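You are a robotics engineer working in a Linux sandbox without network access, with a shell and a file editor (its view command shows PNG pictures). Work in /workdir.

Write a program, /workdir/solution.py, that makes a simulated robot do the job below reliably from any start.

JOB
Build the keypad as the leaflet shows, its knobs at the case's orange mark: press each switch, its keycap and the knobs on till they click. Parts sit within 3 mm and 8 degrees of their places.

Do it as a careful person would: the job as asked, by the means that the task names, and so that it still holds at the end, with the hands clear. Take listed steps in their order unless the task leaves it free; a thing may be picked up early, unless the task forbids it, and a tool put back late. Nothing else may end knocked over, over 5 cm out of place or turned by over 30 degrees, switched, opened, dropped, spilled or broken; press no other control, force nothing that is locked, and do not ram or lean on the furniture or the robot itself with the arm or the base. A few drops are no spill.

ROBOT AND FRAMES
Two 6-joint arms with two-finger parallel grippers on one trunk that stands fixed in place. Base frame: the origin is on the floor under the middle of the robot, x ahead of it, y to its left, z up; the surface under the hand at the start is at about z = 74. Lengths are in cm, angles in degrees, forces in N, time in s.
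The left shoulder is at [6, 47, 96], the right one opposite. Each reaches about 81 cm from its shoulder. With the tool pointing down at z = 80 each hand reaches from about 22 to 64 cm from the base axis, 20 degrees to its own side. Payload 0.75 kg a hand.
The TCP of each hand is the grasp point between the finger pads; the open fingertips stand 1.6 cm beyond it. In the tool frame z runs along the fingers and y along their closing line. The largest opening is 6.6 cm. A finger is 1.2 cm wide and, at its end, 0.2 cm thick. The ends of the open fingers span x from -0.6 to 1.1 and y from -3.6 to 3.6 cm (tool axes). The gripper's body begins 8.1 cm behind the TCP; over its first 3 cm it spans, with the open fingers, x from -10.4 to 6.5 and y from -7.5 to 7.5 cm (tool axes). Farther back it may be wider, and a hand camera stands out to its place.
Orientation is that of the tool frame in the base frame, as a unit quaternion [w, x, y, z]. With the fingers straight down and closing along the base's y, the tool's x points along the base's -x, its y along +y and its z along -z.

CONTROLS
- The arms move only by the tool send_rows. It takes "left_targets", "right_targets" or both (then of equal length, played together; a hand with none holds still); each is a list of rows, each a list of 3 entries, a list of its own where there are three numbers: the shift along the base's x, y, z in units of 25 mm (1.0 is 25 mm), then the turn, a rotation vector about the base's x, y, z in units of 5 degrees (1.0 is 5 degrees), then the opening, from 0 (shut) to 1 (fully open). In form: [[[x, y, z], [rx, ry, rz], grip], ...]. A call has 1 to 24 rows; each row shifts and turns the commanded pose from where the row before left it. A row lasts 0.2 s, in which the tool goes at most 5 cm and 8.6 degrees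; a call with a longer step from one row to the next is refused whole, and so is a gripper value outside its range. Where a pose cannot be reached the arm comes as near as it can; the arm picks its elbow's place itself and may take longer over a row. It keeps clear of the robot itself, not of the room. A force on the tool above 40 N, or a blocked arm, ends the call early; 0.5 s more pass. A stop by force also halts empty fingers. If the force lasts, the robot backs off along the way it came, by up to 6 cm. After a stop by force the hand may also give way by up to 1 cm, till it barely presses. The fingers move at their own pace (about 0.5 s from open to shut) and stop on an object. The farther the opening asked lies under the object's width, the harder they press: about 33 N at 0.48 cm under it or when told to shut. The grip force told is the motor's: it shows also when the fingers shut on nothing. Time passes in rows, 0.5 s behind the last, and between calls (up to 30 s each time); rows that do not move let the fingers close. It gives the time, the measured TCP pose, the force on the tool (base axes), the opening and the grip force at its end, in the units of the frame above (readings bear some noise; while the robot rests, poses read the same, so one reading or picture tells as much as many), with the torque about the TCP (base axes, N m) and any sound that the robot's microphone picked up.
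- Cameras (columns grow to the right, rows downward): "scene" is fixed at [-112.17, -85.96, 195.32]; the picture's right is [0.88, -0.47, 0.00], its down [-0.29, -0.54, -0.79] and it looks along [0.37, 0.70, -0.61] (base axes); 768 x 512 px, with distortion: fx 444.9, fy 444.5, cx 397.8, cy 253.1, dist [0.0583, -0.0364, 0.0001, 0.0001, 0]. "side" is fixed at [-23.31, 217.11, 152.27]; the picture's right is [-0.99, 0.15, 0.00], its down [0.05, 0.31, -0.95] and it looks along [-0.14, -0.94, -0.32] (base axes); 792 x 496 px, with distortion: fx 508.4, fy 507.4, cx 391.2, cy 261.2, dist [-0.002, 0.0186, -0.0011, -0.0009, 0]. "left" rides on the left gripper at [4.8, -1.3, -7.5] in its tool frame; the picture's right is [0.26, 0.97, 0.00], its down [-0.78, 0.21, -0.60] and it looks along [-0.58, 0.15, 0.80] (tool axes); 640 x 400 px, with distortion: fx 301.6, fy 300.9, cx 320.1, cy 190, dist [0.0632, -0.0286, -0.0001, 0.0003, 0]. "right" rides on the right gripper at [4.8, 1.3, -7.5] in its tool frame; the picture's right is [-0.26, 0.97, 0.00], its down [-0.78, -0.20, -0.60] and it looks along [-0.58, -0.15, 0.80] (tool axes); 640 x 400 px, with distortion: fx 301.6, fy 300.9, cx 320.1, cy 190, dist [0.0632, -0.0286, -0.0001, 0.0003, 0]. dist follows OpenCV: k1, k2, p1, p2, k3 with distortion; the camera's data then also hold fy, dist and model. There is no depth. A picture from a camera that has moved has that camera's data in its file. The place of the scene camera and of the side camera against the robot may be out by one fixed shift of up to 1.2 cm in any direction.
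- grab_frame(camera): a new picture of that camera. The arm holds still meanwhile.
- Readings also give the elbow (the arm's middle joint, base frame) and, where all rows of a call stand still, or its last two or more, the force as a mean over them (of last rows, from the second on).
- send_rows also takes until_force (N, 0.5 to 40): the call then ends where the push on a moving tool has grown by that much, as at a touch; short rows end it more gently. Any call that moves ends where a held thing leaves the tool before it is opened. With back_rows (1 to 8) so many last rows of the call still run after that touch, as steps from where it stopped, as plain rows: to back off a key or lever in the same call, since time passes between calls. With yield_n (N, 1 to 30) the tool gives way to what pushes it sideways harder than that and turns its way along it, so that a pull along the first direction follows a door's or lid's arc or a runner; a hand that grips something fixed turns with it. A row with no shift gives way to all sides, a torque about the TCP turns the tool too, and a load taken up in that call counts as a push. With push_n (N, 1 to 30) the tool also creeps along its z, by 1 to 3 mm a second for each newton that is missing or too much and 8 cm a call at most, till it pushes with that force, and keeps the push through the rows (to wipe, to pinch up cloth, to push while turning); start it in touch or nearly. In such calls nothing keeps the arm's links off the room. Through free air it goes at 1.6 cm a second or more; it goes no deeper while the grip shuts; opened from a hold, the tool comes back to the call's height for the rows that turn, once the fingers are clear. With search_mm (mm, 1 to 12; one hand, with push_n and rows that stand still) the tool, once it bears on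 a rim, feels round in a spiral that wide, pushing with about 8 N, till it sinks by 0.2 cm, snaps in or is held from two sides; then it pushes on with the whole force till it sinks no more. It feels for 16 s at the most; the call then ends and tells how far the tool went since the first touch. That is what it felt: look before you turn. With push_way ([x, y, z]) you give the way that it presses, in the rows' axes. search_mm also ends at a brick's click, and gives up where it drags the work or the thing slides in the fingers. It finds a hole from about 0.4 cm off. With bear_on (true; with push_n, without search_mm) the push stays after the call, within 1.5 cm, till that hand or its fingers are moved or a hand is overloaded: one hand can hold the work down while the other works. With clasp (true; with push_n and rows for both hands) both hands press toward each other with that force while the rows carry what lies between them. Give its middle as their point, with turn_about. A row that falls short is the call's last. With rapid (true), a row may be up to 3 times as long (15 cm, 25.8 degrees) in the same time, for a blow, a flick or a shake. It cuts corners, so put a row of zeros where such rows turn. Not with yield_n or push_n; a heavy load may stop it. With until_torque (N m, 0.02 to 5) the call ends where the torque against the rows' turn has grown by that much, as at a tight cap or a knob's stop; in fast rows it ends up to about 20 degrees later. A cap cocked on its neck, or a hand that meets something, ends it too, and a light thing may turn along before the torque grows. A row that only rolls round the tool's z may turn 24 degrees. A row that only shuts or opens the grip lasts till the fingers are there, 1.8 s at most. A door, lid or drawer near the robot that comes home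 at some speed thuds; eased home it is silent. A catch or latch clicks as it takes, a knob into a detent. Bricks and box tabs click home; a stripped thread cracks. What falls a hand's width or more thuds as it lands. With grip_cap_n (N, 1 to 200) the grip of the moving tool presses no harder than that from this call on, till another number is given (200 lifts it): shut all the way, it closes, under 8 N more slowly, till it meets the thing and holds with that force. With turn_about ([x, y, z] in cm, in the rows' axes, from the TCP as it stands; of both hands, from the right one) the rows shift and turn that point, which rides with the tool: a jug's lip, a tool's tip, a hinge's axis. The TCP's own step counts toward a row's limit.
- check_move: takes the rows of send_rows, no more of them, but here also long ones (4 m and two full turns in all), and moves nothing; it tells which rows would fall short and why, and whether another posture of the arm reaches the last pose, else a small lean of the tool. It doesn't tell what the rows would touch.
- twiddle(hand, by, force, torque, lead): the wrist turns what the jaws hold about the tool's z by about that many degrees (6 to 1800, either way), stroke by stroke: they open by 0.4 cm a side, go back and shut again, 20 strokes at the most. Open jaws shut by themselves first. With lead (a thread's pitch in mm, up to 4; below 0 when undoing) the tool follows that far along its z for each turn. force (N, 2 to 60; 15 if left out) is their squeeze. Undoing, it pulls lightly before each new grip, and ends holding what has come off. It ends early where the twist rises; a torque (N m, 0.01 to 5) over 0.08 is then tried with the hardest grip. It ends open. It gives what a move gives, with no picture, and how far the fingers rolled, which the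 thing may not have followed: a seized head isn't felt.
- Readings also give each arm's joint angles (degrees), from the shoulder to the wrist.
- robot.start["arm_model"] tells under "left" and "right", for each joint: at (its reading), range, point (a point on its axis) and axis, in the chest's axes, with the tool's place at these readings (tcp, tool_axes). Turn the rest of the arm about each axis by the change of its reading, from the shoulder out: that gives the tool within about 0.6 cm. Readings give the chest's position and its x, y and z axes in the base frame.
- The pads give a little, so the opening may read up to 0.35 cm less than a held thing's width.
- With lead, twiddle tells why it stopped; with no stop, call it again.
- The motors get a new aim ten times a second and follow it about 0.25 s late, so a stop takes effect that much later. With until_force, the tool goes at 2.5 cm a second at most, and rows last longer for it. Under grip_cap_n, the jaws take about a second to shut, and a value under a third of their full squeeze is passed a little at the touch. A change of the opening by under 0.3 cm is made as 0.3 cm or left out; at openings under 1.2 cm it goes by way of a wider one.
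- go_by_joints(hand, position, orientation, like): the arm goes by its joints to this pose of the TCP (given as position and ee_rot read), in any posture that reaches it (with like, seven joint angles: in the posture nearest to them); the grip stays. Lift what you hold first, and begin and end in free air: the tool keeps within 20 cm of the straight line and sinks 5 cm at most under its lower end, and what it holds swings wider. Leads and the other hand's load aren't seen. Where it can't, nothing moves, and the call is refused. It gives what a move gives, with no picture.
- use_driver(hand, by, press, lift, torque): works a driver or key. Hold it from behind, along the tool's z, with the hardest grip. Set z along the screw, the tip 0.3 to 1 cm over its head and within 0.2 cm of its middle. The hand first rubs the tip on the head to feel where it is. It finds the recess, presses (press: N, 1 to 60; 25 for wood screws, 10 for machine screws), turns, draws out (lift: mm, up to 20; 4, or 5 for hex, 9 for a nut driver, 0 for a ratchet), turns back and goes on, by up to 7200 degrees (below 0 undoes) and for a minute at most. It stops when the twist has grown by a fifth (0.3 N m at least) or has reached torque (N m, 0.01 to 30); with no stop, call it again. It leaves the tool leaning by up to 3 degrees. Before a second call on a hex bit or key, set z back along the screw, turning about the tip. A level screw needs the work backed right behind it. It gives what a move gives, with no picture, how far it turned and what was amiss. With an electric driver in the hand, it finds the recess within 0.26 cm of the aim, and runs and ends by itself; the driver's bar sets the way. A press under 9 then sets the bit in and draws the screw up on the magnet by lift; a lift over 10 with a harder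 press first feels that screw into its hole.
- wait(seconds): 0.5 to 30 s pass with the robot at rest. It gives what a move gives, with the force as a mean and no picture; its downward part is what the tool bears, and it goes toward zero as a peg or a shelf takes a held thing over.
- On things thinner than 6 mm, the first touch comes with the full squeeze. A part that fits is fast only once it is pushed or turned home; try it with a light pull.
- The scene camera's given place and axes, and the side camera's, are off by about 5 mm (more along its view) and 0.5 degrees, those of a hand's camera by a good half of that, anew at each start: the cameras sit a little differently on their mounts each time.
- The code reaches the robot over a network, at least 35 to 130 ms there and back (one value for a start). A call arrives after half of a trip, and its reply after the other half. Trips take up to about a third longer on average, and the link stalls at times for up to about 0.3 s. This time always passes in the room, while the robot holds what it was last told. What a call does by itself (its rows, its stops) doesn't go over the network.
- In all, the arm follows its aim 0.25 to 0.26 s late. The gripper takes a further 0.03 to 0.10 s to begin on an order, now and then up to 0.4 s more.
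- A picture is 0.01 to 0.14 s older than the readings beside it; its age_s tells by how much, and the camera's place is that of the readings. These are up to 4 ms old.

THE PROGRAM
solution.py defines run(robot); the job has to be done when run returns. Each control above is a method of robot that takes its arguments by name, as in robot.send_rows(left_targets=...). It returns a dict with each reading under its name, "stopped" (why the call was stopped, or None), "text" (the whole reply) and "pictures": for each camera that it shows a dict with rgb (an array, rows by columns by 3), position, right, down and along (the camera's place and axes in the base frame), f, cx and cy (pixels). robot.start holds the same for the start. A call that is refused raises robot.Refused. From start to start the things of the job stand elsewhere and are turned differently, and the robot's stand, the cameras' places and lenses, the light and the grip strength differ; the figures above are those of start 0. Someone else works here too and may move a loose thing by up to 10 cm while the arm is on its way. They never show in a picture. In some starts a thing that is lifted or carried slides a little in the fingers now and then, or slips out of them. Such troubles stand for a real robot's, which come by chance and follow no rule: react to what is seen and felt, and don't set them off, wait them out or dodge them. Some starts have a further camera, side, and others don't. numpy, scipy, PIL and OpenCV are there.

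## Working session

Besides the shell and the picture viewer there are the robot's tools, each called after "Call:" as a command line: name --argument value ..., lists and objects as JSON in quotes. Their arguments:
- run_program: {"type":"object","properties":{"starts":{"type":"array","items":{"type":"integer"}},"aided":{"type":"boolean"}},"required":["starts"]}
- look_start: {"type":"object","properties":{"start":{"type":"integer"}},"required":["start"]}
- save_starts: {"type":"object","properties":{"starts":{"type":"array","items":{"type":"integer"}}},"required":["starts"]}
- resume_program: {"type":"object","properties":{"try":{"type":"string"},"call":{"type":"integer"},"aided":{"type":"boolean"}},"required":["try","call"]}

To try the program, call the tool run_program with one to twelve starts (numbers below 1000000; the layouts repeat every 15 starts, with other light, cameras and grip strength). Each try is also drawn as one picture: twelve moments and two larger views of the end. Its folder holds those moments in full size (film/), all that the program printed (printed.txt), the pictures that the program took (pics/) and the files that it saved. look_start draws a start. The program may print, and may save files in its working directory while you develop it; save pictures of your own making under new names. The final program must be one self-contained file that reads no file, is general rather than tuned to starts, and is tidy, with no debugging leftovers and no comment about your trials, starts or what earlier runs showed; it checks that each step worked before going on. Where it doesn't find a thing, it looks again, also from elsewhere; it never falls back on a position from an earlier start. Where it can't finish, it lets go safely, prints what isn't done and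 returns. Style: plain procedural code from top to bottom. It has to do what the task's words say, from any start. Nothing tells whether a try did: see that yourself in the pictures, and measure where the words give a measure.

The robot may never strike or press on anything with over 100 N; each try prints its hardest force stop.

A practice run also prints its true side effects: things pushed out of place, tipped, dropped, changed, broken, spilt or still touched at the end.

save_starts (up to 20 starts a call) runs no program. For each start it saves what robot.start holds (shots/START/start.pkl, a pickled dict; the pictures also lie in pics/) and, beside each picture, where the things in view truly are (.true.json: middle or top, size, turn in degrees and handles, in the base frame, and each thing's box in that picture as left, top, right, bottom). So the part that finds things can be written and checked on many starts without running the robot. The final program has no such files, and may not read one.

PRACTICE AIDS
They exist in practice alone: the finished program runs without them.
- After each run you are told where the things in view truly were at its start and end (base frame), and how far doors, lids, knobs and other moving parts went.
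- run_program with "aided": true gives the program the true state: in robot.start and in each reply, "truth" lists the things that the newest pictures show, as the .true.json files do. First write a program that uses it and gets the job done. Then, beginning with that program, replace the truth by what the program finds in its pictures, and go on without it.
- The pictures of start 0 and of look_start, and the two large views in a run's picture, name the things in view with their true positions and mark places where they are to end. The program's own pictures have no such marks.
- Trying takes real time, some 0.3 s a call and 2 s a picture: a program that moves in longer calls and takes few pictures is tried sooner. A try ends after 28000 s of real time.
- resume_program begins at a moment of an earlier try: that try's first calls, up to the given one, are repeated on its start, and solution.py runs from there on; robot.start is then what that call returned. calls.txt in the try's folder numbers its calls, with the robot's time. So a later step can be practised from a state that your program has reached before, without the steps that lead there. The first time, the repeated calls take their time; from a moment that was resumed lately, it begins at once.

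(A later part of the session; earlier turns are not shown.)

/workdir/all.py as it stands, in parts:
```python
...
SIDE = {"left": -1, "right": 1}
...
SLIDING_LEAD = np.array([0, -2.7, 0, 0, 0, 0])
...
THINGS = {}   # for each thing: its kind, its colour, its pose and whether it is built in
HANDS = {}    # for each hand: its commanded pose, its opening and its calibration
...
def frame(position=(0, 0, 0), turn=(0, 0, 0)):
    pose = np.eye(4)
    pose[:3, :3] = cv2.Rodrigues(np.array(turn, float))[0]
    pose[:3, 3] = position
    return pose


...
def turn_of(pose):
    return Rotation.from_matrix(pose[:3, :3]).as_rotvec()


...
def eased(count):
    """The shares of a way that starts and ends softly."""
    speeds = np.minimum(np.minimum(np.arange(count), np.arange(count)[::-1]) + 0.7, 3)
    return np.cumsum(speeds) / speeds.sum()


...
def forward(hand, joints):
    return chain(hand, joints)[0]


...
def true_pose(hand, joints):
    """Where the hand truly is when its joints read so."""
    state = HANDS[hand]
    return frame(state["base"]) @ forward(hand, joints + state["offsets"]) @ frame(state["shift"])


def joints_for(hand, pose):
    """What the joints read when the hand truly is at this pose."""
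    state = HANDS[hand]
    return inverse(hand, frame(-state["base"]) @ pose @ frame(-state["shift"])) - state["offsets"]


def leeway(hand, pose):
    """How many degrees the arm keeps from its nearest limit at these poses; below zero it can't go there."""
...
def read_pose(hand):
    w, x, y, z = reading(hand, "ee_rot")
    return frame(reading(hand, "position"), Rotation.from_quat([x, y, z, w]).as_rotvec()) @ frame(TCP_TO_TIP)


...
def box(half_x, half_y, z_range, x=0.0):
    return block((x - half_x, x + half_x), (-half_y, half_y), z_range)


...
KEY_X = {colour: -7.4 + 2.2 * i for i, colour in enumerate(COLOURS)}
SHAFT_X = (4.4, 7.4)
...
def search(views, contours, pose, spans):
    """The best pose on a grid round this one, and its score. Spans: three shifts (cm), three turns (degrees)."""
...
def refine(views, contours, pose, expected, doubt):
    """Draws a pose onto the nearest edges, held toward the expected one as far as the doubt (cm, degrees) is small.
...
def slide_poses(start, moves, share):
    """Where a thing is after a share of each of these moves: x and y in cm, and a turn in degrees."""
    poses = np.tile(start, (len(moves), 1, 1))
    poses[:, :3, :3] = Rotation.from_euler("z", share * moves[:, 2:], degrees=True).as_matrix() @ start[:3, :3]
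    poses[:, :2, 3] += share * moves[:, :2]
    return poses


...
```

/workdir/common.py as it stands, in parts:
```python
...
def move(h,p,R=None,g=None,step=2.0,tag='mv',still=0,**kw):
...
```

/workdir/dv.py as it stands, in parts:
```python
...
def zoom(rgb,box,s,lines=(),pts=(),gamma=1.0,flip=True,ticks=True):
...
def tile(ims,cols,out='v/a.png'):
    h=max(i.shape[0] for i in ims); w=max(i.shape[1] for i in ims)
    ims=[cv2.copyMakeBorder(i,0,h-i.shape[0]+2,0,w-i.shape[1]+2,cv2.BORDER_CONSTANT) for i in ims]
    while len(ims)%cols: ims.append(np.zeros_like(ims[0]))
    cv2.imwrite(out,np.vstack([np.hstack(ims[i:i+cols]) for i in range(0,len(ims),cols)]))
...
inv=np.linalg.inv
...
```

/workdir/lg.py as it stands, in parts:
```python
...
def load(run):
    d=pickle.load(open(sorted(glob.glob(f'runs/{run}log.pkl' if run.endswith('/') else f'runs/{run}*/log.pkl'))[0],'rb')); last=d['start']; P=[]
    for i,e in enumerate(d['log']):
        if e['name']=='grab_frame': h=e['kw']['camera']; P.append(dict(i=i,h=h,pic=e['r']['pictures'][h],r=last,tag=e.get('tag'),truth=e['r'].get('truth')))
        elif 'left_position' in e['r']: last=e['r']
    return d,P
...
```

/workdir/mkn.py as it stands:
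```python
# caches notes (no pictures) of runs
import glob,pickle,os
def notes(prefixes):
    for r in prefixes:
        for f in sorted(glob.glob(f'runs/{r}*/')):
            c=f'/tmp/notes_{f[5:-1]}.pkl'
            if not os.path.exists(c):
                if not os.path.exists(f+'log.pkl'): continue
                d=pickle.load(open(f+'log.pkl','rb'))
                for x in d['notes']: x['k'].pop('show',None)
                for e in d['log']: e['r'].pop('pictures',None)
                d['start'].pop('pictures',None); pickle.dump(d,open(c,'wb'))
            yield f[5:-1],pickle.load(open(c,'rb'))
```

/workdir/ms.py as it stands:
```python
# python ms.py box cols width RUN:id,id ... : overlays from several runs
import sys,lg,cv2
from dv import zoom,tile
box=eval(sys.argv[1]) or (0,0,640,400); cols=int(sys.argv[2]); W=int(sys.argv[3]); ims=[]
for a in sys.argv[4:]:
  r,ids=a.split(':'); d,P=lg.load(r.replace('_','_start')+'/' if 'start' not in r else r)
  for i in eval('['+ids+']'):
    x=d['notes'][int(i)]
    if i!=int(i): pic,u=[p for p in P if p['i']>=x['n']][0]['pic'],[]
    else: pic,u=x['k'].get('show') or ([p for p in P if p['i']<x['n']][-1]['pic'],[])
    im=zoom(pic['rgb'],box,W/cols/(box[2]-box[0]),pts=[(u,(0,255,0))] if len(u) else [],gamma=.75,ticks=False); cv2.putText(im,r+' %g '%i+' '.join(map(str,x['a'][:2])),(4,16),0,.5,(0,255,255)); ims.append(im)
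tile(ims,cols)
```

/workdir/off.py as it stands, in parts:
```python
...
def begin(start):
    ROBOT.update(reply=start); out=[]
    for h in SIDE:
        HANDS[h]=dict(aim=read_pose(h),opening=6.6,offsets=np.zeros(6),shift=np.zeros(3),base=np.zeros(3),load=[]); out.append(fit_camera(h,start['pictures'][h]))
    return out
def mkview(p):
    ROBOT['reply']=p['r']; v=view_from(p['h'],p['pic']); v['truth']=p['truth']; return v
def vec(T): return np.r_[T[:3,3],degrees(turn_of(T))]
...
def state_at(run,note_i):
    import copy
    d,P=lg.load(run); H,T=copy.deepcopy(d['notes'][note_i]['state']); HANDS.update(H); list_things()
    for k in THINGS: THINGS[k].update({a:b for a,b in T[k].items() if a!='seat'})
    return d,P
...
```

```bash
cd /workdir && for r in 14 22 33 36 38 39 42 43; do echo == $r; python nt.py 033_start$r/ "held (board|plate)" | cut -c1-110 | head -12; done
```

```text
== 14
#29 c124 held board n=231 sup=1.00 d=[-0.04 0.00 0.04 -2.14 0.11 -0.05] tilt=1.87
#52 c186 held board n=228 sup=1.00 d=[-0.03 0.01 0.00 0.01 0.11 -0.15] tilt=0.63
#53 c193 held board n=228 sup=1.00 d=[0.00 -0.00 -0.00 -0.21 0.02 -0.00] tilt=0.37
#56 c201 held board n=228 sup=1.00 d=[0.00 -0.00 0.00 0.00 0.03 0.02] tilt=0.41
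#81 c272 held board n=227 sup=1.00 d=[-0.02 -0.00 0.01 -0.79 0.18 -0.42] tilt=0.27
#82 c279 held board n=228 sup=1.00 d=[-0.00 0.00 0.00 -0.31 0.03 -0.11] tilt=0.51
#85 c287 held board n=227 sup=1.00 d=[0.00 0.00 -0.01 0.04 -0.01 -0.06] tilt=0.45
#110 c358 held board n=228 sup=1.00 d=[-0.01 0.01 0.00 -0.04 0.18 -0.20] tilt=0.55
#111 c365 held board n=228 sup=1.00 d=[0.00 -0.00 -0.00 -0.22 0.00 0.01] tilt=0.25
#114 c373 held board n=228 sup=1.00 d=[0.00 -0.00 -0.00 0.08 0.02 0.01] tilt=0.53
#139 c444 held board n=228 sup=1.00 d=[0.00 0.01 -0.00 -0.72 0.13 -0.05] tilt=0.26
#140 c451 held board n=229 sup=1.00 d=[-0.00 -0.00 0.00 -0.25 0.04 0.01] tilt=0.25
== 22
#38 c155 held board n=214 sup=1.00 d=[-0.04 0.01 -0.00 -0.80 0.00 -0.14] tilt=0.17
#39 c161 held board n=215 sup=0.98 d=[-0.00 -0.00 0.00 -0.42 -0.05 0.03] tilt=1.10
#51 c189 held plate n=318 sup=0.77 d=[-0.02 -0.03 0.04 0.88 0.41 0.03] tilt=1.53
#52 c195 held plate n=319 sup=0.69 d=[-0.01 0.08 0.03 -0.31 0.20 -0.31] tilt=0.92
#55 c202 held plate n=317 sup=0.53 d=[0.01 -0.09 -0.01 -0.13 -0.04 0.26] tilt=0.56
#80 c273 held plate n=318 sup=0.80 d=[-0.02 -0.03 0.05 1.33 0.37 0.06] tilt=2.15
#81 c279 held plate n=319 sup=0.67 d=[-0.02 0.09 0.04 0.04 0.22 -0.01] tilt=0.63
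#84 c286 held plate n=318 sup=0.56 d=[0.01 -0.10 -0.03 0.00 -0.13 -0.01] tilt=0.83
#109 c357 held plate n=318 sup=0.80 d=[0.00 -0.03 0.03 0.56 0.35 0.06] tilt=1.30
#110 c363 held plate n=319 sup=0.68 d=[-0.02 0.09 0.04 0.24 0.21 0.00] tilt=0.56
#113 c370 held plate n=318 sup=0.53 d=[0.01 -0.10 -0.02 -0.37 -0.09 -0.03] tilt=0.32
#138 c441 held plate n=317 sup=0.80 d=[-0.02 -0.03 0.02 1.23 0.32 0.07] tilt=1.93
== 33
#29 c123 held board n=224 sup=1.00 d=[0.01 0.01 -0.01 -0.45 0.69 0.12] tilt=0.22
#30 c129 held board n=224 sup=1.00 d=[0.02 0.00 -0.01 0.01 -0.04 0.02] tilt=0.33
#42 c157 held plate n=325 sup=0.88 d=[-0.01 0.02 -0.00 -0.86 0.60 0.01] tilt=0.49
#43 c163 held plate n=326 sup=0.65 d=[-0.01 0.03 0.07 1.18 0.84 0.42] tilt=1.29
== 36
#57 c205 held board n=333 sup=0.99 d=[-0.00 0.08 -0.01 1.69 0.37 -0.42] tilt=2.07
#58 c212 held board n=333 sup=1.00 d=[-0.00 -0.01 -0.02 0.34 0.12 -0.01] tilt=0.38
#70 c240 held plate n=344 sup=0.77 d=[0.06 0.06 -0.02 1.06 0.32 -0.23] tilt=1.40
#71 c247 held plate n=343 sup=0.75 d=[-0.00 0.05 0.01 -1.81 0.04 -0.19] tilt=1.90
#75 c261 held plate n=343 sup=0.73 d=[-0.00 -0.00 -0.01 -0.81 0.07 0.00] tilt=2.72
#79 c275 held plate n=348 sup=0.67 d=[-0.01 -0.04 -0.21 0.19 0.84 0.18] tilt=2.79
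#83 c289 held plate n=348 sup=0.71 d=[-0.01 0.04 -0.12 -0.63 -0.28 0.49] tilt=3.39
#90 c316 held plate n=350 sup=0.68 d=[0.01 -0.04 -0.29 1.18 0.06 0.23] tilt=1.44
#99 c346 held plate n=349 sup=0.74 d=[0.10 0.07 0.00 0.93 0.24 -0.04] tilt=1.23
#100 c353 held plate n=348 sup=0.72 d=[-0.00 0.04 -0.02 -1.24 0.37 -0.24] tilt=1.45
#105 c373 held plate n=348 sup=0.73 d=[-0.00 0.00 0.01 -1.25 -0.18 0.05] tilt=2.78
#109 c387 held plate n=348 sup=0.74 d=[0.00 -0.00 0.00 -0.68 -0.03 0.02] tilt=3.28
== 38
#38 c153 held board n=221 sup=1.00 d=[0.00 0.01 -0.01 -0.38 0.25 -0.19] tilt=0.03
#39 c159 held board n=221 sup=1.00 d=[-0.01 0.00 -0.13 -0.10 3.58 0.18] tilt=3.21
#52 c194 held plate n=320 sup=0.78 d=[-0.05 0.01 -0.02 -1.62 0.28 0.10] tilt=1.09
== 39
#38 c154 held board n=214 sup=1.00 d=[-0.03 0.01 -0.02 0.39 0.30 0.04] tilt=0.79
#39 c160 held board n=214 sup=0.89 d=[0.00 0.00 0.00 0.04 -0.37 0.02] tilt=0.12
#51 c190 held plate n=317 sup=0.76 d=[-0.11 -0.03 0.00 1.43 0.47 0.25] tilt=1.87
#52 c196 held plate n=318 sup=0.86 d=[-0.02 0.07 0.12 -1.66 -0.13 -0.22] tilt=1.71
== 42
#29 c119 held board n=335 sup=0.99 d=[0.01 -0.01 0.03 -0.04 -0.12 0.11] tilt=0.62
#30 c126 held board n=335 sup=0.99 d=[0.00 -0.00 0.00 -0.14 0.05 -0.02] tilt=0.59
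#43 c161 held plate n=341 sup=0.84 d=[0.03 -0.02 0.04 0.72 -0.08 -0.00] tilt=0.97
#44 c168 held plate n=329 sup=0.77 d=[-0.04 -0.01 0.10 0.66 0.01 -0.06] tilt=0.81
== 43
#29 c124 held board n=335 sup=0.99 d=[0.03 -0.02 0.05 -1.28 0.13 0.34] tilt=0.61
#30 c130 held board n=335 sup=1.00 d=[-0.00 -0.00 -0.01 -0.40 0.04 0.00] tilt=0.50
#33 c137 held board n=335 sup=0.99 d=[-0.01 -0.00 -0.01 0.10 0.08 -0.02] tilt=0.68
#58 c207 held board n=335 sup=1.00 d=[0.02 -0.02 0.05 -1.00 0.13 0.28] tilt=0.62
#59 c213 held board n=335 sup=1.00 d=[-0.00 -0.00 -0.01 -0.24 0.06 0.01] tilt=0.44
#62 c220 held board n=335 sup=1.00 d=[-0.01 -0.00 -0.01 -0.06 0.05 -0.01] tilt=0.78
#87 c290 held board n=335 sup=1.00 d=[0.01 -0.01 -0.01 -0.61 0.18 0.45] tilt=0.30
#88 c296 held board n=335 sup=1.00 d=[-0.01 -0.00 -0.01 -0.12 0.09 -0.01] tilt=0.52
#91 c303 held board n=335 sup=1.00 d=[-0.01 -0.00 -0.01 0.05 0.03 -0.01] tilt=0.67
#116 c373 held board n=335 sup=1.00 d=[0.04 -0.02 0.01 -0.77 0.06 0.19] tilt=0.29
#117 c379 held board n=335 sup=1.00 d=[-0.01 -0.00 -0.02 -0.18 0.06 -0.01] tilt=0.38
#120 c386 held board n=335 sup=1.00 d=[-0.01 -0.00 -0.01 -0.03 0.04 -0.02] tilt=0.59
```

```bash
cd /workdir && python nt.py 033_start33/ "" 180 200; cat tr.py
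```

```text
#180 c518 onstem True at=[0.00 0.02 0.01] f=[0.60 2.00 17.10]
#181 c524 fit case True n=585 sup=1.00 moved=[0.01 0.01 -0.02] yaw=0.06
#182 c524 truth yellow cap case [32.00 -1.50] 67 [-5.20 -0.03 76.90 78.00] yaw 90 tilt 0 
#183 c524 home yellow cap n=61 sup=1.00 d=[-0.04 0.01 0.01 0.03 0.01 0.18]
#184 c524 begin green cap 
#185 c524 plan green cap 15.78 left 
#186 c530 fit green cap True n=76 sup=1.00 moved=[0.01 -0.08 0.00] yaw=-2.01
#187 c535 descend left 0 miss=[0.04 0.01 -0.04]
#188 c536 grip green cap width=1.75 lean=39.00
#189 c538 held green cap n=36 sup=1.00 d=[0.33 0.01 0.16 -0.21 -0.66 0.21] tilt=0.10
#190 c544 held green cap n=37 sup=0.95 d=[-0.05 0.02 0.01 -0.03 -0.17 0.18] tilt=0.56
#191 c549 descend left 0 miss=[0.04 -0.00 0.01]
#192 c551 sunk 2 at=[0.14 -0.14 0.06] f=[-8.80 11.00 8.30]
#193 c559 fit green cap True n=77 sup=1.00 moved=[0.22 -0.02 0.00] yaw=3.13
#194 c559 plan green cap 0.19 left 
#195 c564 fit green cap True n=77 sup=1.00 moved=[-0.06 -0.03 0.00] yaw=-0.39
#196 c569 descend left 0 miss=[-0.02 -0.01 -0.06]
#197 c570 grip green cap width=1.71 lean=-3.00
#198 c572 held green cap n=42 sup=1.00 d=[-0.03 0.01 0.04 -0.14 0.47 0.09] tilt=0.98
#199 c578 held green cap n=42 sup=0.83 d=[-0.01 -0.00 0.02 -0.15 0.22 0.05] tilt=0.78
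# python tr.py RUN hand a b [thing] : hand track in the thing's seat frame
from off import *
d,P=lg.load(sys.argv[1]); h=sys.argv[2]; a,b=int(sys.argv[3]),int(sys.argv[4])
H,T=[x for x in d['notes'] if x['n']<=a][-1]['state']; HANDS.update(H); F=T['case']['pose']@T[sys.argv[5]]['seat'] if len(sys.argv)>5 else np.eye(4)
if len(sys.argv)>6: F=T[sys.argv[5]]['pose']
for i in range(a,b):
    e=d['log'][i-1]
    if 'left_position' not in e['r']: continue
    ROBOT['reply']=e['r']; A=true_pose(h,inverse(h,e['cmd'][h]))
    print(i,e['tag'][1],(inv(F)@hand_pose(h))[:3,3],'aim',(inv(F)@A)[:3,3],'F',np.round(F[:3,:3].T@reading(h,'ft_force')),reading(h,'gripper_width'),np.round(degrees(read_joints(h)),1),e['r'].get('heard') or '')
```

```bash
cd /workdir && python ms.py 0 2 1500 033_22:51,52 033_36:70,79
```

```text
(no output)
```

View /workdir/v/a.png

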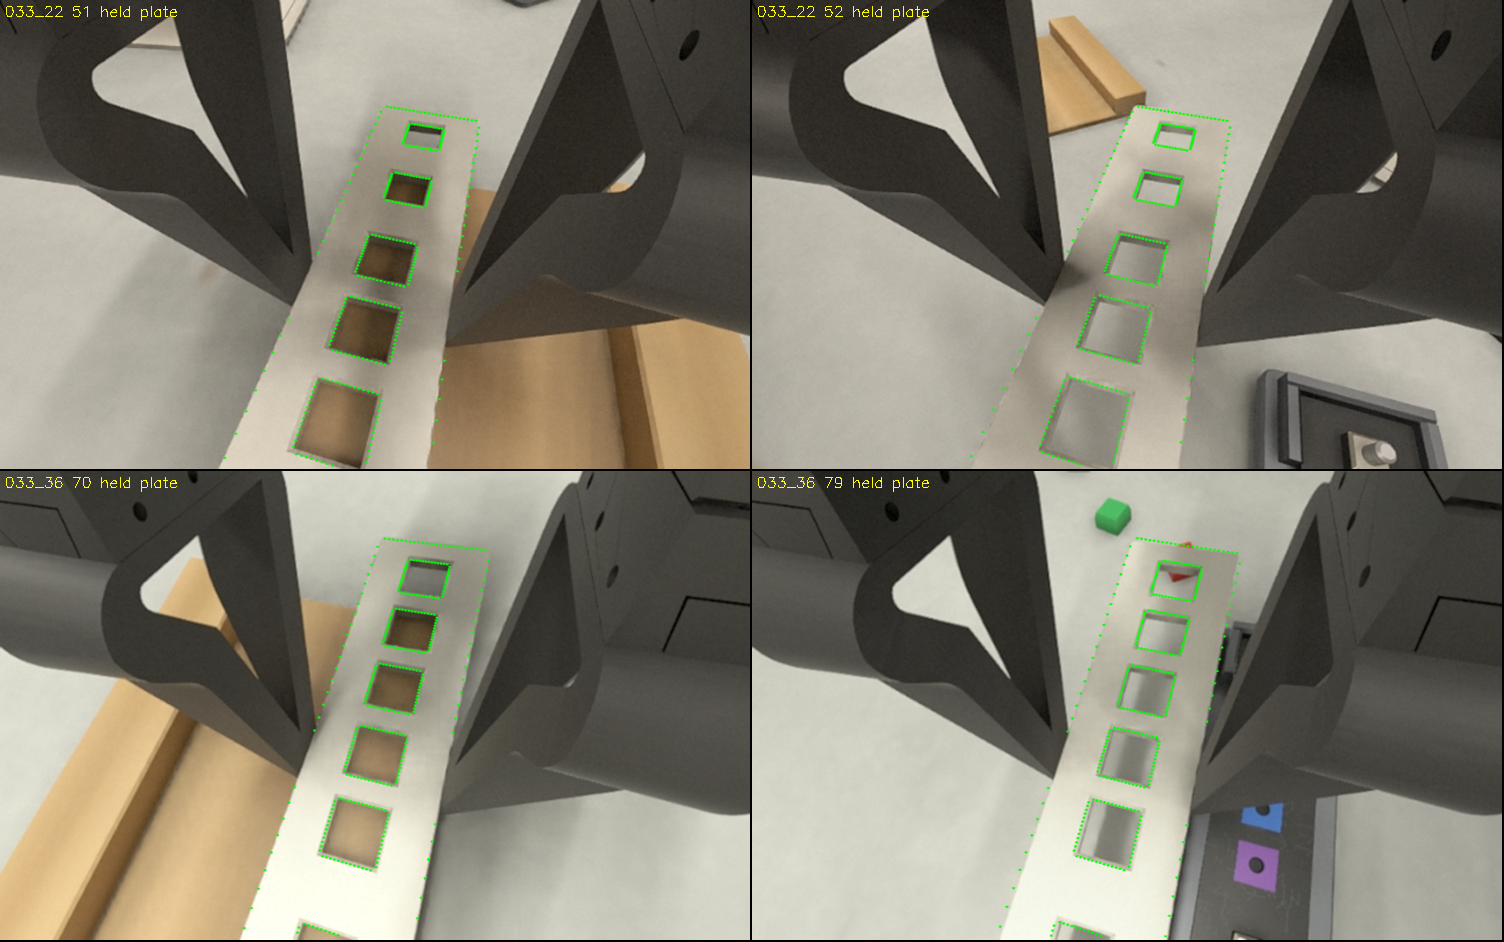

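```bash
cd /workdir && cat > t31.py <<'EOF'
import lg,cv2
from dv import zoom,tile
ims=[]
for r,i in (('033_start22/',51),('033_start22/',52),('033_start36/',70)):
    d,P=lg.load(r); pic=d['notes'][i]['k']['show'][0]
    ims.append(zoom(pic['rgb'],(230,70,430,400),2.6,gamma=1,ticks=False))
tile(ims,3)
EOF
python t31.py
```

```text
(no output)
```

View /workdir/v/a.png

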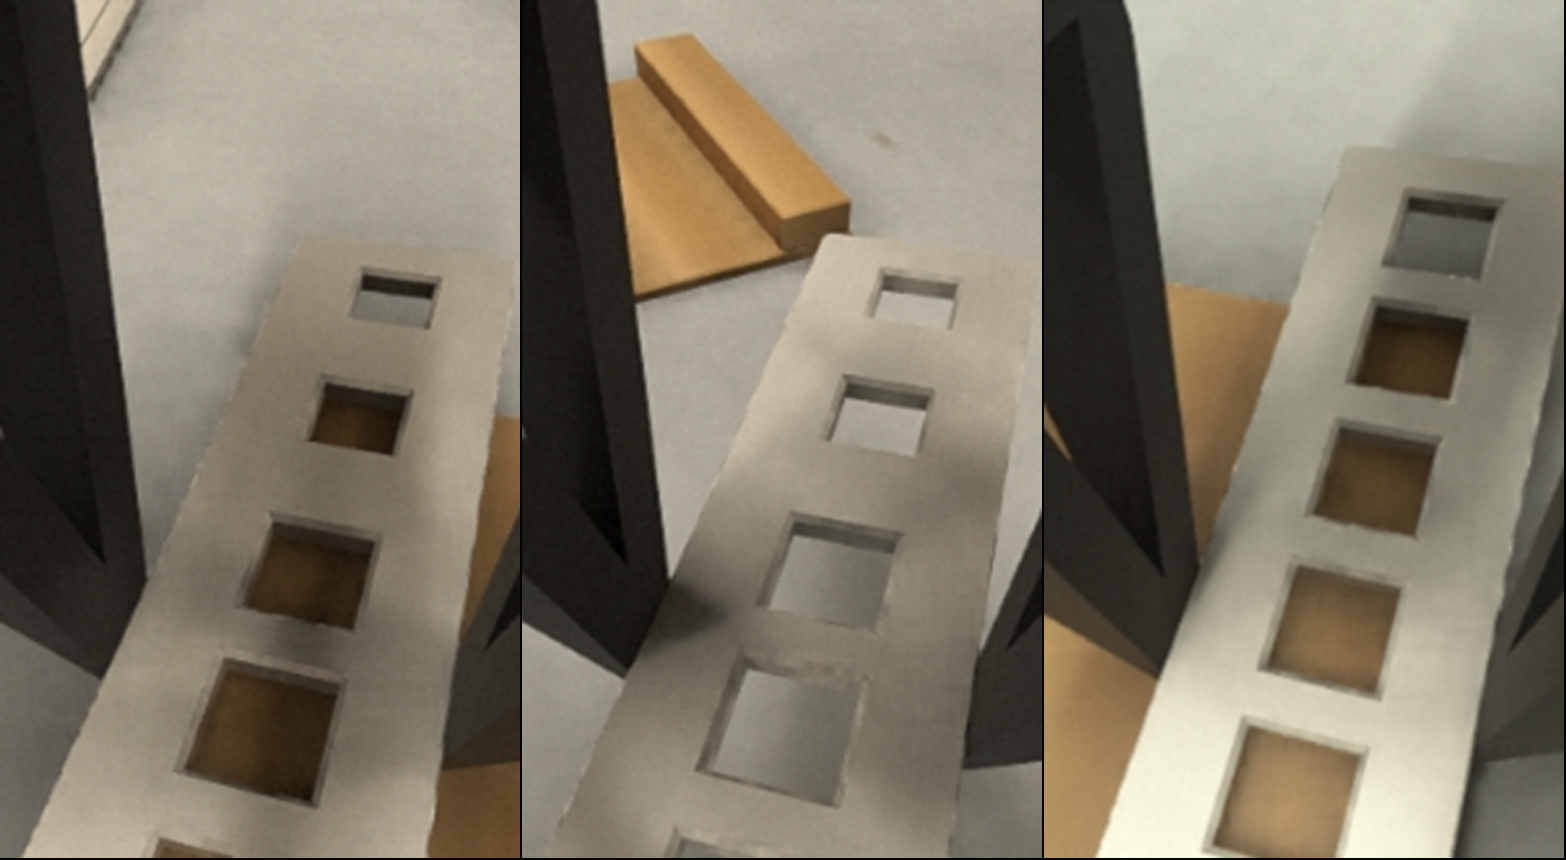

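```bash
cd /workdir && python nt.py 033_start36/ "" 16 30 | cut -c1-200; cat > t32.py <<'EOF'
from off import *
d,P=state_at('033_start36/',23)
x=[x for x in d['notes'] if x['a'][0]=='slide'][0]; hand,move=x['a'][2],x['a'][3]; case=THINGS['case']
poses = [slide_poses(case["pose"], move[None], share)[0] @ HANDS[hand]["grip"] for share in np.r_[0, eased(int(6 + max(1.5 * norm(move[:2]), abs(move[2]) / 3)))]]
J=joints_for(hand,np.array(poses))+radians(SLIDING_LEAD); A=[forward(hand,j) for j in J]
for i,(a,b) in enumerate(zip(A,A[1:])): print(i,degrees(J[i]),leeway(hand,poses[i]).round(1),norm((b-a)[:3,3]).round(2),degrees(norm(turn_of(b@inv(a)))).round(2))
n=d['notes'][24]['n']
for e in d['log'][n-2:n+1]: print(e['tag'][:3],len(e['kw'].get('left_targets',[])),e['r']['text'][:200])
EOF
python t32.py
```

```text
#16 c85 found [] 
#17 c85 begin board 
#18 c85 slide 177.75 left [-16.39 5.90 -96.00] [] 
#19 c90 fit case True n=200 sup=0.98 moved=[0.08 0.02 -0.10] yaw=0.25
#20 c95 descend left 0 miss=[0.05 -0.04 -0.26]
#21 c101 descend left 1 miss=[0.09 -0.11 -0.23]
#22 c102 grip case width=6.16 lean=-6.00
#23 c104 held case n=191 sup=0.96 d=[0.11 -0.09 -0.08 -0.22 0.15 0.20] tilt=0.43
#24 c106 TROUBLE row 1 steps farther than a row can; nothing moved 
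#25 c110 slide 178.89 left [-16.47 5.87 -96.00] [] 
#26 c114 fit case False n=196 sup=0.07 moved=[0.26 0.22 0.00] yaw=-3.23
#27 c114 TROUBLE the case isn't where it was 
#28 c164 fit red switch True n=160 sup=1.00 moved=[0.10 0.01 0.00] yaw=7.25
#29 c164 fit yellow switch True n=246 sup=0.97 moved=[0.08 0.03 -0.00] yaw=9.40
0 [-48.34  66.51  43.36   7.77  64.8  113.26] 9.8 0.12 0.64
1 [-48.38  66.18  44.02   7.76  64.41 113.83] 10.1 0.28 1.56
2 [-48.48  65.41  45.58   7.73  63.49 115.19] 10.9 0.45 2.47
3 [-48.64  64.25  47.94   7.68  62.08 117.38] 12.1 0.49 2.74
4 [-48.81  63.02  50.43   7.61  60.58 119.82] 13.3 0.49 2.74
5 [-48.97  61.86  52.79   7.52  59.16 122.29] 14.4 0.49 2.74
6 [-49.14  60.75  55.04   7.42  57.79 124.77] 15.5 0.49 2.74
7 [-49.3   59.7   57.19   7.3   56.49 127.28] 16.6 0.49 2.74
8 [-49.46  58.68  59.25   7.17  55.23 129.8 ] 17.6 0.49 2.74
9 [-49.62  57.71  61.23   7.03  54.02 132.35] 18.6 0.49 2.73
10 [-49.78  56.77  63.14   6.86  52.85 134.91] 19.5 0.49 2.73
11 [-49.94  55.87  64.97   6.68  51.73 137.49] 20.4 0.49 2.73
12 [-50.09  55.    66.75   6.49  50.65 140.1 ] 21.3 0.49 2.73
13 [-50.25  54.16  68.46   6.27  49.61 142.72] 21.1 0.49 2.73
14 [-50.4   53.35  70.12   6.04  48.6  145.37] 20.4 0.49 2.73
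15 [-50.55  52.56  71.73   5.8   47.63 148.03] 19.8 0.49 2.73
16 [-50.7   51.79  73.29   5.53  46.69 150.71] 19.1 0.49 2.73
17 [-50.85  51.06  74.8    5.25  45.79 153.42] 18.5 0.49 2.73
18 [-51.    50.34  76.26   4.96  44.93 156.14] 18.0 0.49 2.73
19 [-51.15  49.64  77.69   4.64  44.09 158.88] 17.4 0.49 2.73
20 [-51.3   48.97  79.07   4.31  43.29 161.64] 16.9 0.49 2.72
21 [-51.46  48.31  80.41   3.97  42.52 164.41] 13.2 0.49 2.72
22 [-51.61  47.67  81.72   3.6   41.78 167.21] 7.6 0.49 2.72
23 [-51.76  47.05  82.99   3.23  41.07 170.02] 2.0 0.49 2.72
24 [-51.92  46.45  84.23   2.84  40.4  172.84] -3.7 0.49 2.72
25 [-52.08  45.86  85.43   2.44  39.75 175.68] -9.4 0.49 2.72
26 [-52.24  45.29  86.6    2.02  39.13 178.53] -15.1 0.49 2.72
27 [ -52.4    44.74   87.74    1.6    38.54 -178.61] -15.2 0.49 2.72
28 [ -52.57   44.2    88.85    1.16   37.98 -175.73] -9.5 0.49 2.72
29 [ -52.74   43.67   89.93    0.71   37.45 -172.85] -3.7 0.49 2.72
30 [ -52.92   43.16   90.98    0.26   36.94 -169.97] 2.1 0.49 2.72
31 [ -53.1    42.66   92.01   -0.19   36.47 -167.08] 7.8 0.49 2.72
32 [ -53.28   42.18   93.01   -0.66   36.01 -164.18] 12.0 0.49 2.72
33 [ -53.47   41.7    93.98   -1.12   35.59 -161.29] 11.7 0.49 2.72
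34 [ -53.67   41.24   94.93   -1.59   35.19 -158.39] 11.5 0.49 2.72
35 [ -53.87   40.8    95.86   -2.06   34.81 -155.5 ] 10.0 0.44 2.45
36 [ -54.06   40.4    96.67   -2.47   34.5  -152.9 ] 8.6 0.28 1.54
37 [ -54.19   40.16   97.17   -2.74   34.31 -151.27] 7.8 0.11 0.63
['play', 'slide_case', 'place_case'] 24 time_s: 168.5
left_position: [37.84, 9.75, 75.57]
left_ee_rot: [0.006, 0.952, -0.3, 0.057]
left_ft_force: [11.6, -10.8, -8.0]
left_torque: [0.43, -0.29, 0.27]
left_gripper_width: 6.2
left_gripper_forc
['play', 'slide_case', 'place_case'] 18 time_s: 170.2
left_position: [35.47, 10.65, 75.54]
left_ee_rot: [0.011, 0.91, -0.41, 0.055]
left_ft_force: [12.6, -10.6, -10.0]
left_torque: [0.31, 0.3, 0.27]
left_gripper_width: 6.16
left_gripper_for
['play', 'set_fingers', 'let_go'] 2 time_s: 171.3
left_position: [35.32, 10.5, 75.76]
left_ee_rot: [0.011, 0.908, -0.414, 0.056]
left_ft_force: [6.7, -6.9, -8.0]
left_mean force: [8.25, -7.61, -9.18]
left_torque: [-0.37, -0.16, 0.07]
le
```

```bash
cd /workdir && cat > t33.py <<'EOF'
from off import *
import copy
items=[]
for r in ('033_start22/','033_start33/','033_start36/','033_start38/','033_start39/','033_start42/'):
    d,P=lg.load(r)
    ids=[i for i,x in enumerate(d['notes']) if x['a'][:2]==('held','plate')][:1]
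    for i in ids:
        x=d['notes'][i]; H,T=copy.deepcopy(x['state']); HANDS.update(H); v=mkview([p for p in P if p['i']<x['n']][-1]); items.append((r,H,T,v))
for half,sh,z in [(.76,.7,.5),(.72,.64,.5),(.72,.64,.4),(.70,.62,.4),(.72,.68,.4),(.74,.66,.4),(.72,.66,.35),(.72,.66,.44)]:
    holes=[box(half,half,[z],x) for x in KEY_X.values()]+[box(sh,sh,[z],x) for x in SHAFT_X]; out=[]
    for r,H,T,v in items:
        HANDS.update(H); st=HANDS[v['hand']]; at=true_pose(v['hand'],v['joints']); exp=at@inv(st['grip'])
        C=[('dark',h,[]) for h in holes]
        p,_=search([v],C,exp,[.4,.1,.1,0,0,0]); p,s=refine([v],C,p,exp,[.5,.1,.15,2,2,1]); p,s=refine([v],C,p,exp,[.5,.1,.15,2,2,1]); out.append(np.r_[s.mean(),vec(inv(exp)@p)])
    print(half,sh,z,np.mean(out,0),np.std(out,0))
EOF
python t33.py
```

```text
0.76 0.7 0.5 [ 0.89 -0.01 -0.   -0.03  0.32  0.38  0.07] [0.03 0.05 0.05 0.08 2.38 0.54 0.18]
0.72 0.64 0.5 [ 0.94 -0.    0.01 -0.03  0.01  0.28 -0.06] [0.03 0.03 0.03 0.03 0.56 0.38 0.23]
0.72 0.64 0.4 [ 0.94 -0.    0.01  0.07  0.02  0.27 -0.06] [0.03 0.03 0.03 0.03 0.57 0.37 0.23]
0.7 0.62 0.4 [ 0.88 -0.02  0.01  0.16  0.33  0.61 -0.03] [0.02 0.04 0.04 0.04 1.31 0.55 0.29]
0.72 0.68 0.4 [ 0.96 -0.    0.02  0.09 -0.19  0.28 -0.03] [0.02 0.03 0.03 0.03 0.5  0.46 0.21]
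0.74 0.66 0.4 [ 0.98  0.02  0.02  0.   -0.12 -0.17 -0.11] [0.01 0.03 0.03 0.05 1.35 0.47 0.19]
0.72 0.66 0.35 [ 0.94 -0.    0.02  0.12 -0.12  0.26 -0.03] [0.03 0.03 0.03 0.03 0.54 0.4  0.23]
0.72 0.66 0.44 [ 0.94 -0.    0.02  0.04 -0.13  0.27 -0.03] [0.03 0.03 0.03 0.03 0.53 0.4  0.23]
```

```bash
cd /workdir && python nt.py 033_start36/ "" 125 162 | cut -c1-200
```

```text
#125 c439 grip plate width=3.94 lean=-18.00
#126 c441 held plate n=349 sup=0.81 d=[0.05 0.05 -0.01 0.36 0.35 0.03] tilt=0.84
#127 c448 held plate n=349 sup=0.74 d=[-0.00 0.02 -0.20 -0.50 0.37 -0.11] tilt=0.88
#128 c448 fit case True n=104 sup=1.00 moved=[-0.03 0.00 -0.04] yaw=0.10
#129 c455 descend left 0 miss=[0.02 -0.17 0.06]
#130 c461 descend left 1 miss=[-0.02 0.05 -0.05]
#131 c462 sunk 1 at=[0.03 -0.04 0.43] f=[1.60 -2.30 12.00]
#132 c468 fit case True n=455 sup=0.96 moved=[0.04 0.10 0.15] yaw=-0.09
#133 c468 truth plate case [31.60 12.00] 90 [0.00 0.00 75.70 76.20] yaw 0 tilt 0 
#134 c468 home plate n=340 sup=0.95 d=[0.00 -0.00 -0.06 0.03 -0.23 -0.01]
#135 c468 begin red switch 
#136 c468 plan red switch 2.41 right 
#137 c475 fit red switch True n=82 sup=1.00 moved=[0.02 -0.04 0.00] yaw=1.39
#138 c480 descend right 0 miss=[0.00 0.12 -0.03]
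#139 c486 descend right 1 miss=[0.26 0.19 0.12]
#140 c492 descend right 2 miss=[0.18 0.12 0.27]
#141 c498 descend right 3 miss=[0.05 0.02 -0.12]
#142 c499 grip red switch width=1.36 lean=-24.00
#143 c501 held red switch n=54 sup=0.93 d=[0.02 0.02 0.01 0.66 1.15 -0.10] tilt=1.22
#144 c508 held red switch n=55 sup=0.98 d=[0.00 -0.01 -0.03 -0.32 0.36 -0.17] tilt=0.60
#145 c508 fit case True n=218 sup=1.00 moved=[0.12 -0.07 0.20] yaw=0.16
#146 c513 descend right 0 miss=[-0.02 -0.02 0.10]
#147 c515 sunk 2 at=[0.05 -0.05 0.08] f=[0.10 -1.10 9.10]
#148 c521 fit case True n=346 sup=0.96 moved=[-0.00 -0.05 0.01] yaw=0.05
#149 c521 truth red switch case [31.60 12.00] 90 [-7.40 0.10 75.60 77.40] yaw -90 tilt 0 
#150 c521 home red switch n=82 sup=1.00 d=[0.02 0.00 -0.01 0.00 0.00 -0.34]
#151 c527 fit case True n=604 sup=0.96 moved=[-0.06 -0.05 -0.29] yaw=0.12
#152 c532 descend left 0 miss=[-0.03 0.10 -0.29]
#153 c538 descend left 1 miss=[-0.05 -0.05 -0.34]
#154 c544 descend left 2 miss=[-0.08 0.06 -0.31]
#155 c550 descend left 3 miss=[-0.06 0.07 -0.31]
#156 c551 TROUBLE the left hand can't get down to its place 
#157 c559 fit case True n=602 sup=0.97 moved=[0.05 0.00 -0.02] yaw=0.09
#158 c564 descend left 0 miss=[-0.04 0.03 -0.38]
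#159 c570 descend left 1 miss=[-0.00 0.02 -0.37]
#160 c576 descend left 2 miss=[-0.04 0.10 -0.36]
#161 c582 descend left 3 miss=[-0.03 0.07 -0.37]
```

```bash
cd /workdir && python tr.py 033_start36/ left 527 540 "red switch"; cat ds.py; python ds.py 033
```

```text
528 glide [-0.19 -0.17  5.36] aim [-0.42 -0.15  5.74] F [ 1. -0.  3.] 0.0 [-58.9  49.8  67.2   1.6  62.5 -57.2] 
529 steer [-0.11 -0.11  4.48] aim [-0.36 -0.04  4.77] F [-2. -2.  5.] 0.0 [-59.   50.3  68.2   1.7  60.9 -57.3] 
530 steer [-0.1   0.04  3.47] aim [-0.34  0.04  3.78] F [-2. -2.  5.] 0.0 [-59.1  51.2  68.7   1.7  59.5 -57.5] 
531 steer [-0.08  0.07  2.67] aim [-0.32  0.05  2.9 ] F [-2. -3.  5.] 0.0 [-59.1  51.9  69.1   1.7  58.4 -57.6] 
532 steer [-0.17  0.03  1.98] aim [-0.32  0.04  1.95] F [-2. -2. 10.] 0.0 [-59.2  52.6  69.2   1.7  57.3 -57.6] 
533 rise [-0.17  0.09  7.79] aim [-0.92 -0.35 10.46] F [ 0.  1. -8.] 0.0 [-59.2  47.5  66.3   1.7  65.9 -57.5] 
534 glide [-0.22  0.01  5.44] aim [-0.42 -0.15  5.74] F [-2. -2.  5.] 0.0 [-59.2  49.3  67.9   1.8  61.9 -57.4] 
535 steer [-0.22 -0.04  4.42] aim [-0.35 -0.13  4.69] F [-2. -1.  4.] 0.0 [-59.2  50.3  68.3   1.9  60.5 -57.4] 
536 steer [-0.14 -0.01  3.53] aim [-0.28 -0.09  3.77] F [-3. -2.  4.] 0.0 [-59.2  51.   68.9   1.9  59.2 -57.5] 
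537 steer [-0.03  0.05  2.52] aim [-0.25 -0.06  2.84] F [ 2. -0.  5.] 0.0 [-59.2  52.   69.3   1.9  58.1 -57.6] 
538 steer [-0.02  0.01  2.03] aim [-0.27 -0.06  2.05] F [ 2. -1.  9.] 0.0 [-59.2  52.5  69.3   2.   57.6 -57.7] 
539 rise [0.05 0.12 7.91] aim [-0.76 -0.37 10.45] F [ 0.  1. -7.] 0.0 [-59.2  47.1  66.8   2.   65.9 -57.4] 
from off import *
from mkn import notes
M=[];Hd=[]
for r,d in notes(sys.argv[1:]):
    for x in d['notes']:
        tag=d['log'][x['n']-1]['tag']
        if x['a'][0]=='descend':
            h=x['a'][1]; p=np.array(d['log'][x['n']-1]['r'][h+'_position']); M.append([x['a'][2],*(level([0,0,0],-bearing(h,p))[:3,:3]@-x['k']['miss']),d['log'][x['n']-1]['r'][h+'_joint angles'][3]-11.2,h=='left'])
        if x['a'][0]=='held' and 'pick' not in tag and (norm(x['k']['d'][:3])>.1 or x['k']['sup']<.55): print(r,x['n'],x['a'],x['k'])
M=np.array(M)
for nm,m in [(f'try{a}',M[:,0]==a) for a in range(4)]+[(f'elb{a}',(M[:,0]==0)&(M[:,4]>=a)&(M[:,4]<b)) for a,b in((0,40),(40,50),(50,60),(60,70),(70,80),(80,140))]+[('left',(M[:,0]==0)&(M[:,5]==1))]:
    if m.any(): print(nm,m.sum(),'mean',M[m,1:4].mean(0),'sd',M[m,1:4].std(0),'lat',np.percentile(np.hypot(M[m,1],M[m,2]),[50,90,100]))
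033_start14 459 ('held', 'board') {'n': 230, 'sup': np.float64(1.0), 'd': array([-0.01,  0.  , -0.21,  0.08,  2.75,  0.1 ]), 'tilt': np.float64(3.0120628845996515)}
033_start22 202 ('held', 'plate') {'n': 317, 'sup': np.float64(0.526813880126183), 'd': array([ 0.01, -0.09, -0.01, -0.13, -0.04,  0.26]), 'tilt': np.float64(0.5566414454630789)}
033_start22 279 ('held', 'plate') {'n': 319, 'sup': np.float64(0.6677115987460815), 'd': array([-0.02,  0.09,  0.04,  0.04,  0.22, -0.01]), 'tilt': np.float64(0.628647661984352)}
033_start22 286 ('held', 'plate') {'n': 318, 'sup': np.float64(0.5628930817610063), 'd': array([ 0.01, -0.1 , -0.03,  0.  , -0.13, -0.01]), 'tilt': np.float64(0.834927890119212)}
033_start22 363 ('held', 'plate') {'n': 319, 'sup': np.float64(0.6802507836990596), 'd': array([-0.02,  0.09,  0.04,  0.24,  0.21,  0.  ]), 'tilt': np.float64(0.5606271781214772)}
033_start22 370 ('held', 'plate') {'n': 318, 'sup': np.float64(0.5251572327044025), 'd': array([ 0.01, -0.1 , -0.02, -0.37, -0.09, -0.03]), 'tilt': np.float64(0.32459457011569504)}
033_start22 538 ('held', 'plate') {'n': 320, 'sup': np.float64(0.5375), 'd': array([ 0.01, -0.09, -0.02,  0.  , -0.09,  0.02]), 'tilt': np.float64(0.4000519415485972)}
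033_start36 275 ('held', 'plate') {'n': 348, 'sup': np.float64(0.6695402298850575), 'd': array([-0.01, -0.04, -0.21,  0.19,  0.84,  0.18]), 'tilt': np.float64(2.7858379851851787)}
033_start36 289 ('held', 'plate') {'n': 348, 'sup': np.float64(0.7126436781609196), 'd': array([-0.01,  0.04, -0.12, -0.63, -0.28,  0.49]), 'tilt': np.float64(3.3882315119147854)}
033_start36 316 ('held', 'plate') {'n': 350, 'sup': np.float64(0.6828571428571428), 'd': array([ 0.01, -0.04, -0.29,  1.18,  0.06,  0.23]), 'tilt': np.float64(1.4397468925347148)}
033_start36 448 ('held', 'plate') {'n': 349, 'sup': np.float64(0.7392550143266475), 'd': array([-0.  ,  0.02, -0.2 , -0.5 ,  0.37, -0.11]), 'tilt': np.float64(0.88095025436074)}
033_start38 159 ('held', 'board') {'n': 221, 'sup': np.float64(1.0), 'd': array([-0.01,  0.  , -0.13, -0.1 ,  3.58,  0.18]), 'tilt': np.float64(3.205883498970937)}
033_start39 196 ('held', 'plate') {'n': 318, 'sup': np.float64(0.8584905660377359), 'd': array([-0.02,  0.07,  0.12, -1.66, -0.13, -0.22]), 'tilt': np.float64(1.7145835725219325)}
033_start42 168 ('held', 'plate') {'n': 329, 'sup': np.float64(0.7689969604863222), 'd': array([-0.04, -0.01,  0.1 ,  0.66,  0.01, -0.06]), 'tilt': np.float64(0.8051900330643905)}
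try0 182 mean [0.   0.01 0.05] sd [0.08 0.04 0.11] lat [0.05 0.13 0.34]
try1 32 mean [-0.01  0.02  0.13] sd [0.1  0.04 0.18] lat [0.08 0.15 0.32]
try2 15 mean [0.02 0.02 0.24] sd [0.09 0.03 0.18] lat [0.09 0.13 0.22]
try3 12 mean [0.09 0.01 0.32] sd [0.06 0.02 0.06] lat [0.1  0.16 0.2 ]
elb0 12 mean [0.03 0.04 0.07] sd [0.09 0.06 0.09] lat [0.08 0.12 0.32]
elb40 36 mean [0.   0.01 0.03] sd [0.09 0.04 0.1 ] lat [0.07 0.15 0.21]
elb50 40 mean [0.   0.   0.03] sd [0.08 0.03 0.06] lat [0.04 0.09 0.3 ]
elb60 24 mean [0.02 0.   0.16] sd [0.08 0.03 0.18] lat [0.07 0.14 0.18]
elb70 44 mean [-0.    0.01  0.03] sd [0.08 0.04 0.1 ] lat [0.04 0.13 0.34]
elb80 26 mean [-0.02  0.01  0.01] sd [0.05 0.03 0.07] lat [0.03 0.11 0.16]
left 90 mean [-0.    0.01  0.06] sd [0.08 0.04 0.14] lat [0.05 0.14 0.32]
```

```bash
cd /workdir && cat > t34.py <<'EOF'
from off import *
from mkn import notes
for r,d in notes(['030','033']):
    out={h:[] for h in SIDE}
    for x in d['notes']:
        if x['a'][0]=='pressed':
            h='left' if 'left_targets' in d['log'][x['n']-1]['kw'] else 'right'
            if 'switch' in x['a'][1]: out[h].append(x['k']['at'][2])
    D,P=lg.load(r+'/'); s=begin(D['start']); o=[]
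    for h in SIDE:
        picture=D['start']['pictures'][h]
        told = frame(picture["position"]); told[:3, :3] = Rotation.from_matrix(np.transpose([picture[k] for k in ("right", "down", "along")])).as_matrix()
        o.append(vec(inv(read_pose(h))@told@inv(HANDS[h]['mount'])))
    print(r,{h:np.round(v,2).tolist() for h,v in out.items()},np.round(s,2),*o)
EOF
python t34.py
```

```text
030_start30 {'left': [], 'right': [0.16, 0.18, 0.15, 0.17, 0.18, -0.01, -0.17, -0.07, -0.08, -0.14, 0.05, 0.02, 0.04, 0.01, 0.0, -0.52]} [0.99 0.98] [ 0.04  0.1  -0.52  0.29 -0.19 -0.01] [-0.17 -0.08  0.11 -0.2  -0.3  -0.11]
030_start31 {'left': [], 'right': [-0.02, -0.05, -0.09, -0.09, -0.13, -0.11]} [1.   0.98] [ 0.4  -0.43 -0.46  0.59 -0.35 -0.19] [ 0.27  0.03 -0.58 -0.1  -0.1  -0.  ]
030_start32 {'left': [], 'right': [-0.18, -0.51, -0.06, -0.06]} [0.99 0.98] [-0.04 -0.29  0.06  0.27 -0.08  0.04] [-0.7  -0.14  0.4  -0.16  0.22 -0.02]
030_start33 {'left': [], 'right': [-0.03, -0.05, -0.11, -0.12, -0.08]} [0.98 1.  ] [-0.11  0.05  0.35  0.33 -0.15  0.23] [-0.07  0.29  0.01  0.02  0.08 -0.12]
030_start34 {'left': [], 'right': [-0.01, 0.01, -0.01, -0.04, 0.09, -0.42, -0.02, -0.12]} [0.99 0.97] [ 0.08  0.   -0.01  0.19 -0.35  0.02] [-0.52  0.19  0.3  -0.21  0.01 -0.26]
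030_start37 {'left': [-0.19, -0.09, -0.15, -0.08], 'right': []} [0.97 0.97] [-0.39  0.12 -0.02  0.28  0.02  0.01] [-0.11 -0.06 -0.13 -0.38 -0.02 -0.25]
033_start14 {'left': [], 'right': []} [0.95 0.97] [-0.38  0.12  0.21  0.15  0.07  0.02] [-0.13 -0.04 -0.2  -0.42  0.08  0.1 ]
033_start22 {'left': [], 'right': []} [0.91 0.98] [ 0.02 -0.26  0.08 -0.05  0.16  0.08] [ 0.29 -0.09 -0.48 -0.15 -0.31 -0.26]
033_start33 {'left': [], 'right': [-0.03, -0.05, -0.13, -0.05, -0.15]} [0.98 1.  ] [-0.11  0.05  0.35  0.33 -0.15  0.23] [-0.07  0.29  0.01  0.02  0.08 -0.12]
033_start36 {'left': [], 'right': []} [0.69 0.98] [-0.09  0.19  0.4   0.23  0.16  0.38] [-0.58 -0.22  0.22  0.03  0.07 -0.16]
033_start38 {'left': [], 'right': []} [0.96 0.96] [-0.09 -0.27 -0.19  0.48  0.22 -0.  ] [ 0.07  0.15 -0.28 -0.26  0.16 -0.24]
033_start39 {'left': [], 'right': [-0.09, -0.09, -0.12, -0.05, -0.09]} [1.   0.98] [ 0.04 -0.22 -0.11  0.28  0.16 -0.11] [ 0.46  0.2  -0.58  0.   -0.16 -0.24]
033_start42 {'left': [], 'right': [0.02, -0.04, -0.09, -0.08, -0.11]} [1.   0.99] [-0.04  0.2  -0.36  0.4   0.2  -0.11] [-0.25 -0.08  0.45 -0.15 -0.03  0.24]
033_start43 {'left': [], 'right': []} [1.   0.99] [-0.3   0.27  0.13  0.2  -0.09 -0.13] [-0.06  0.   -0.16 -0.11 -0.05  0.04]
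```

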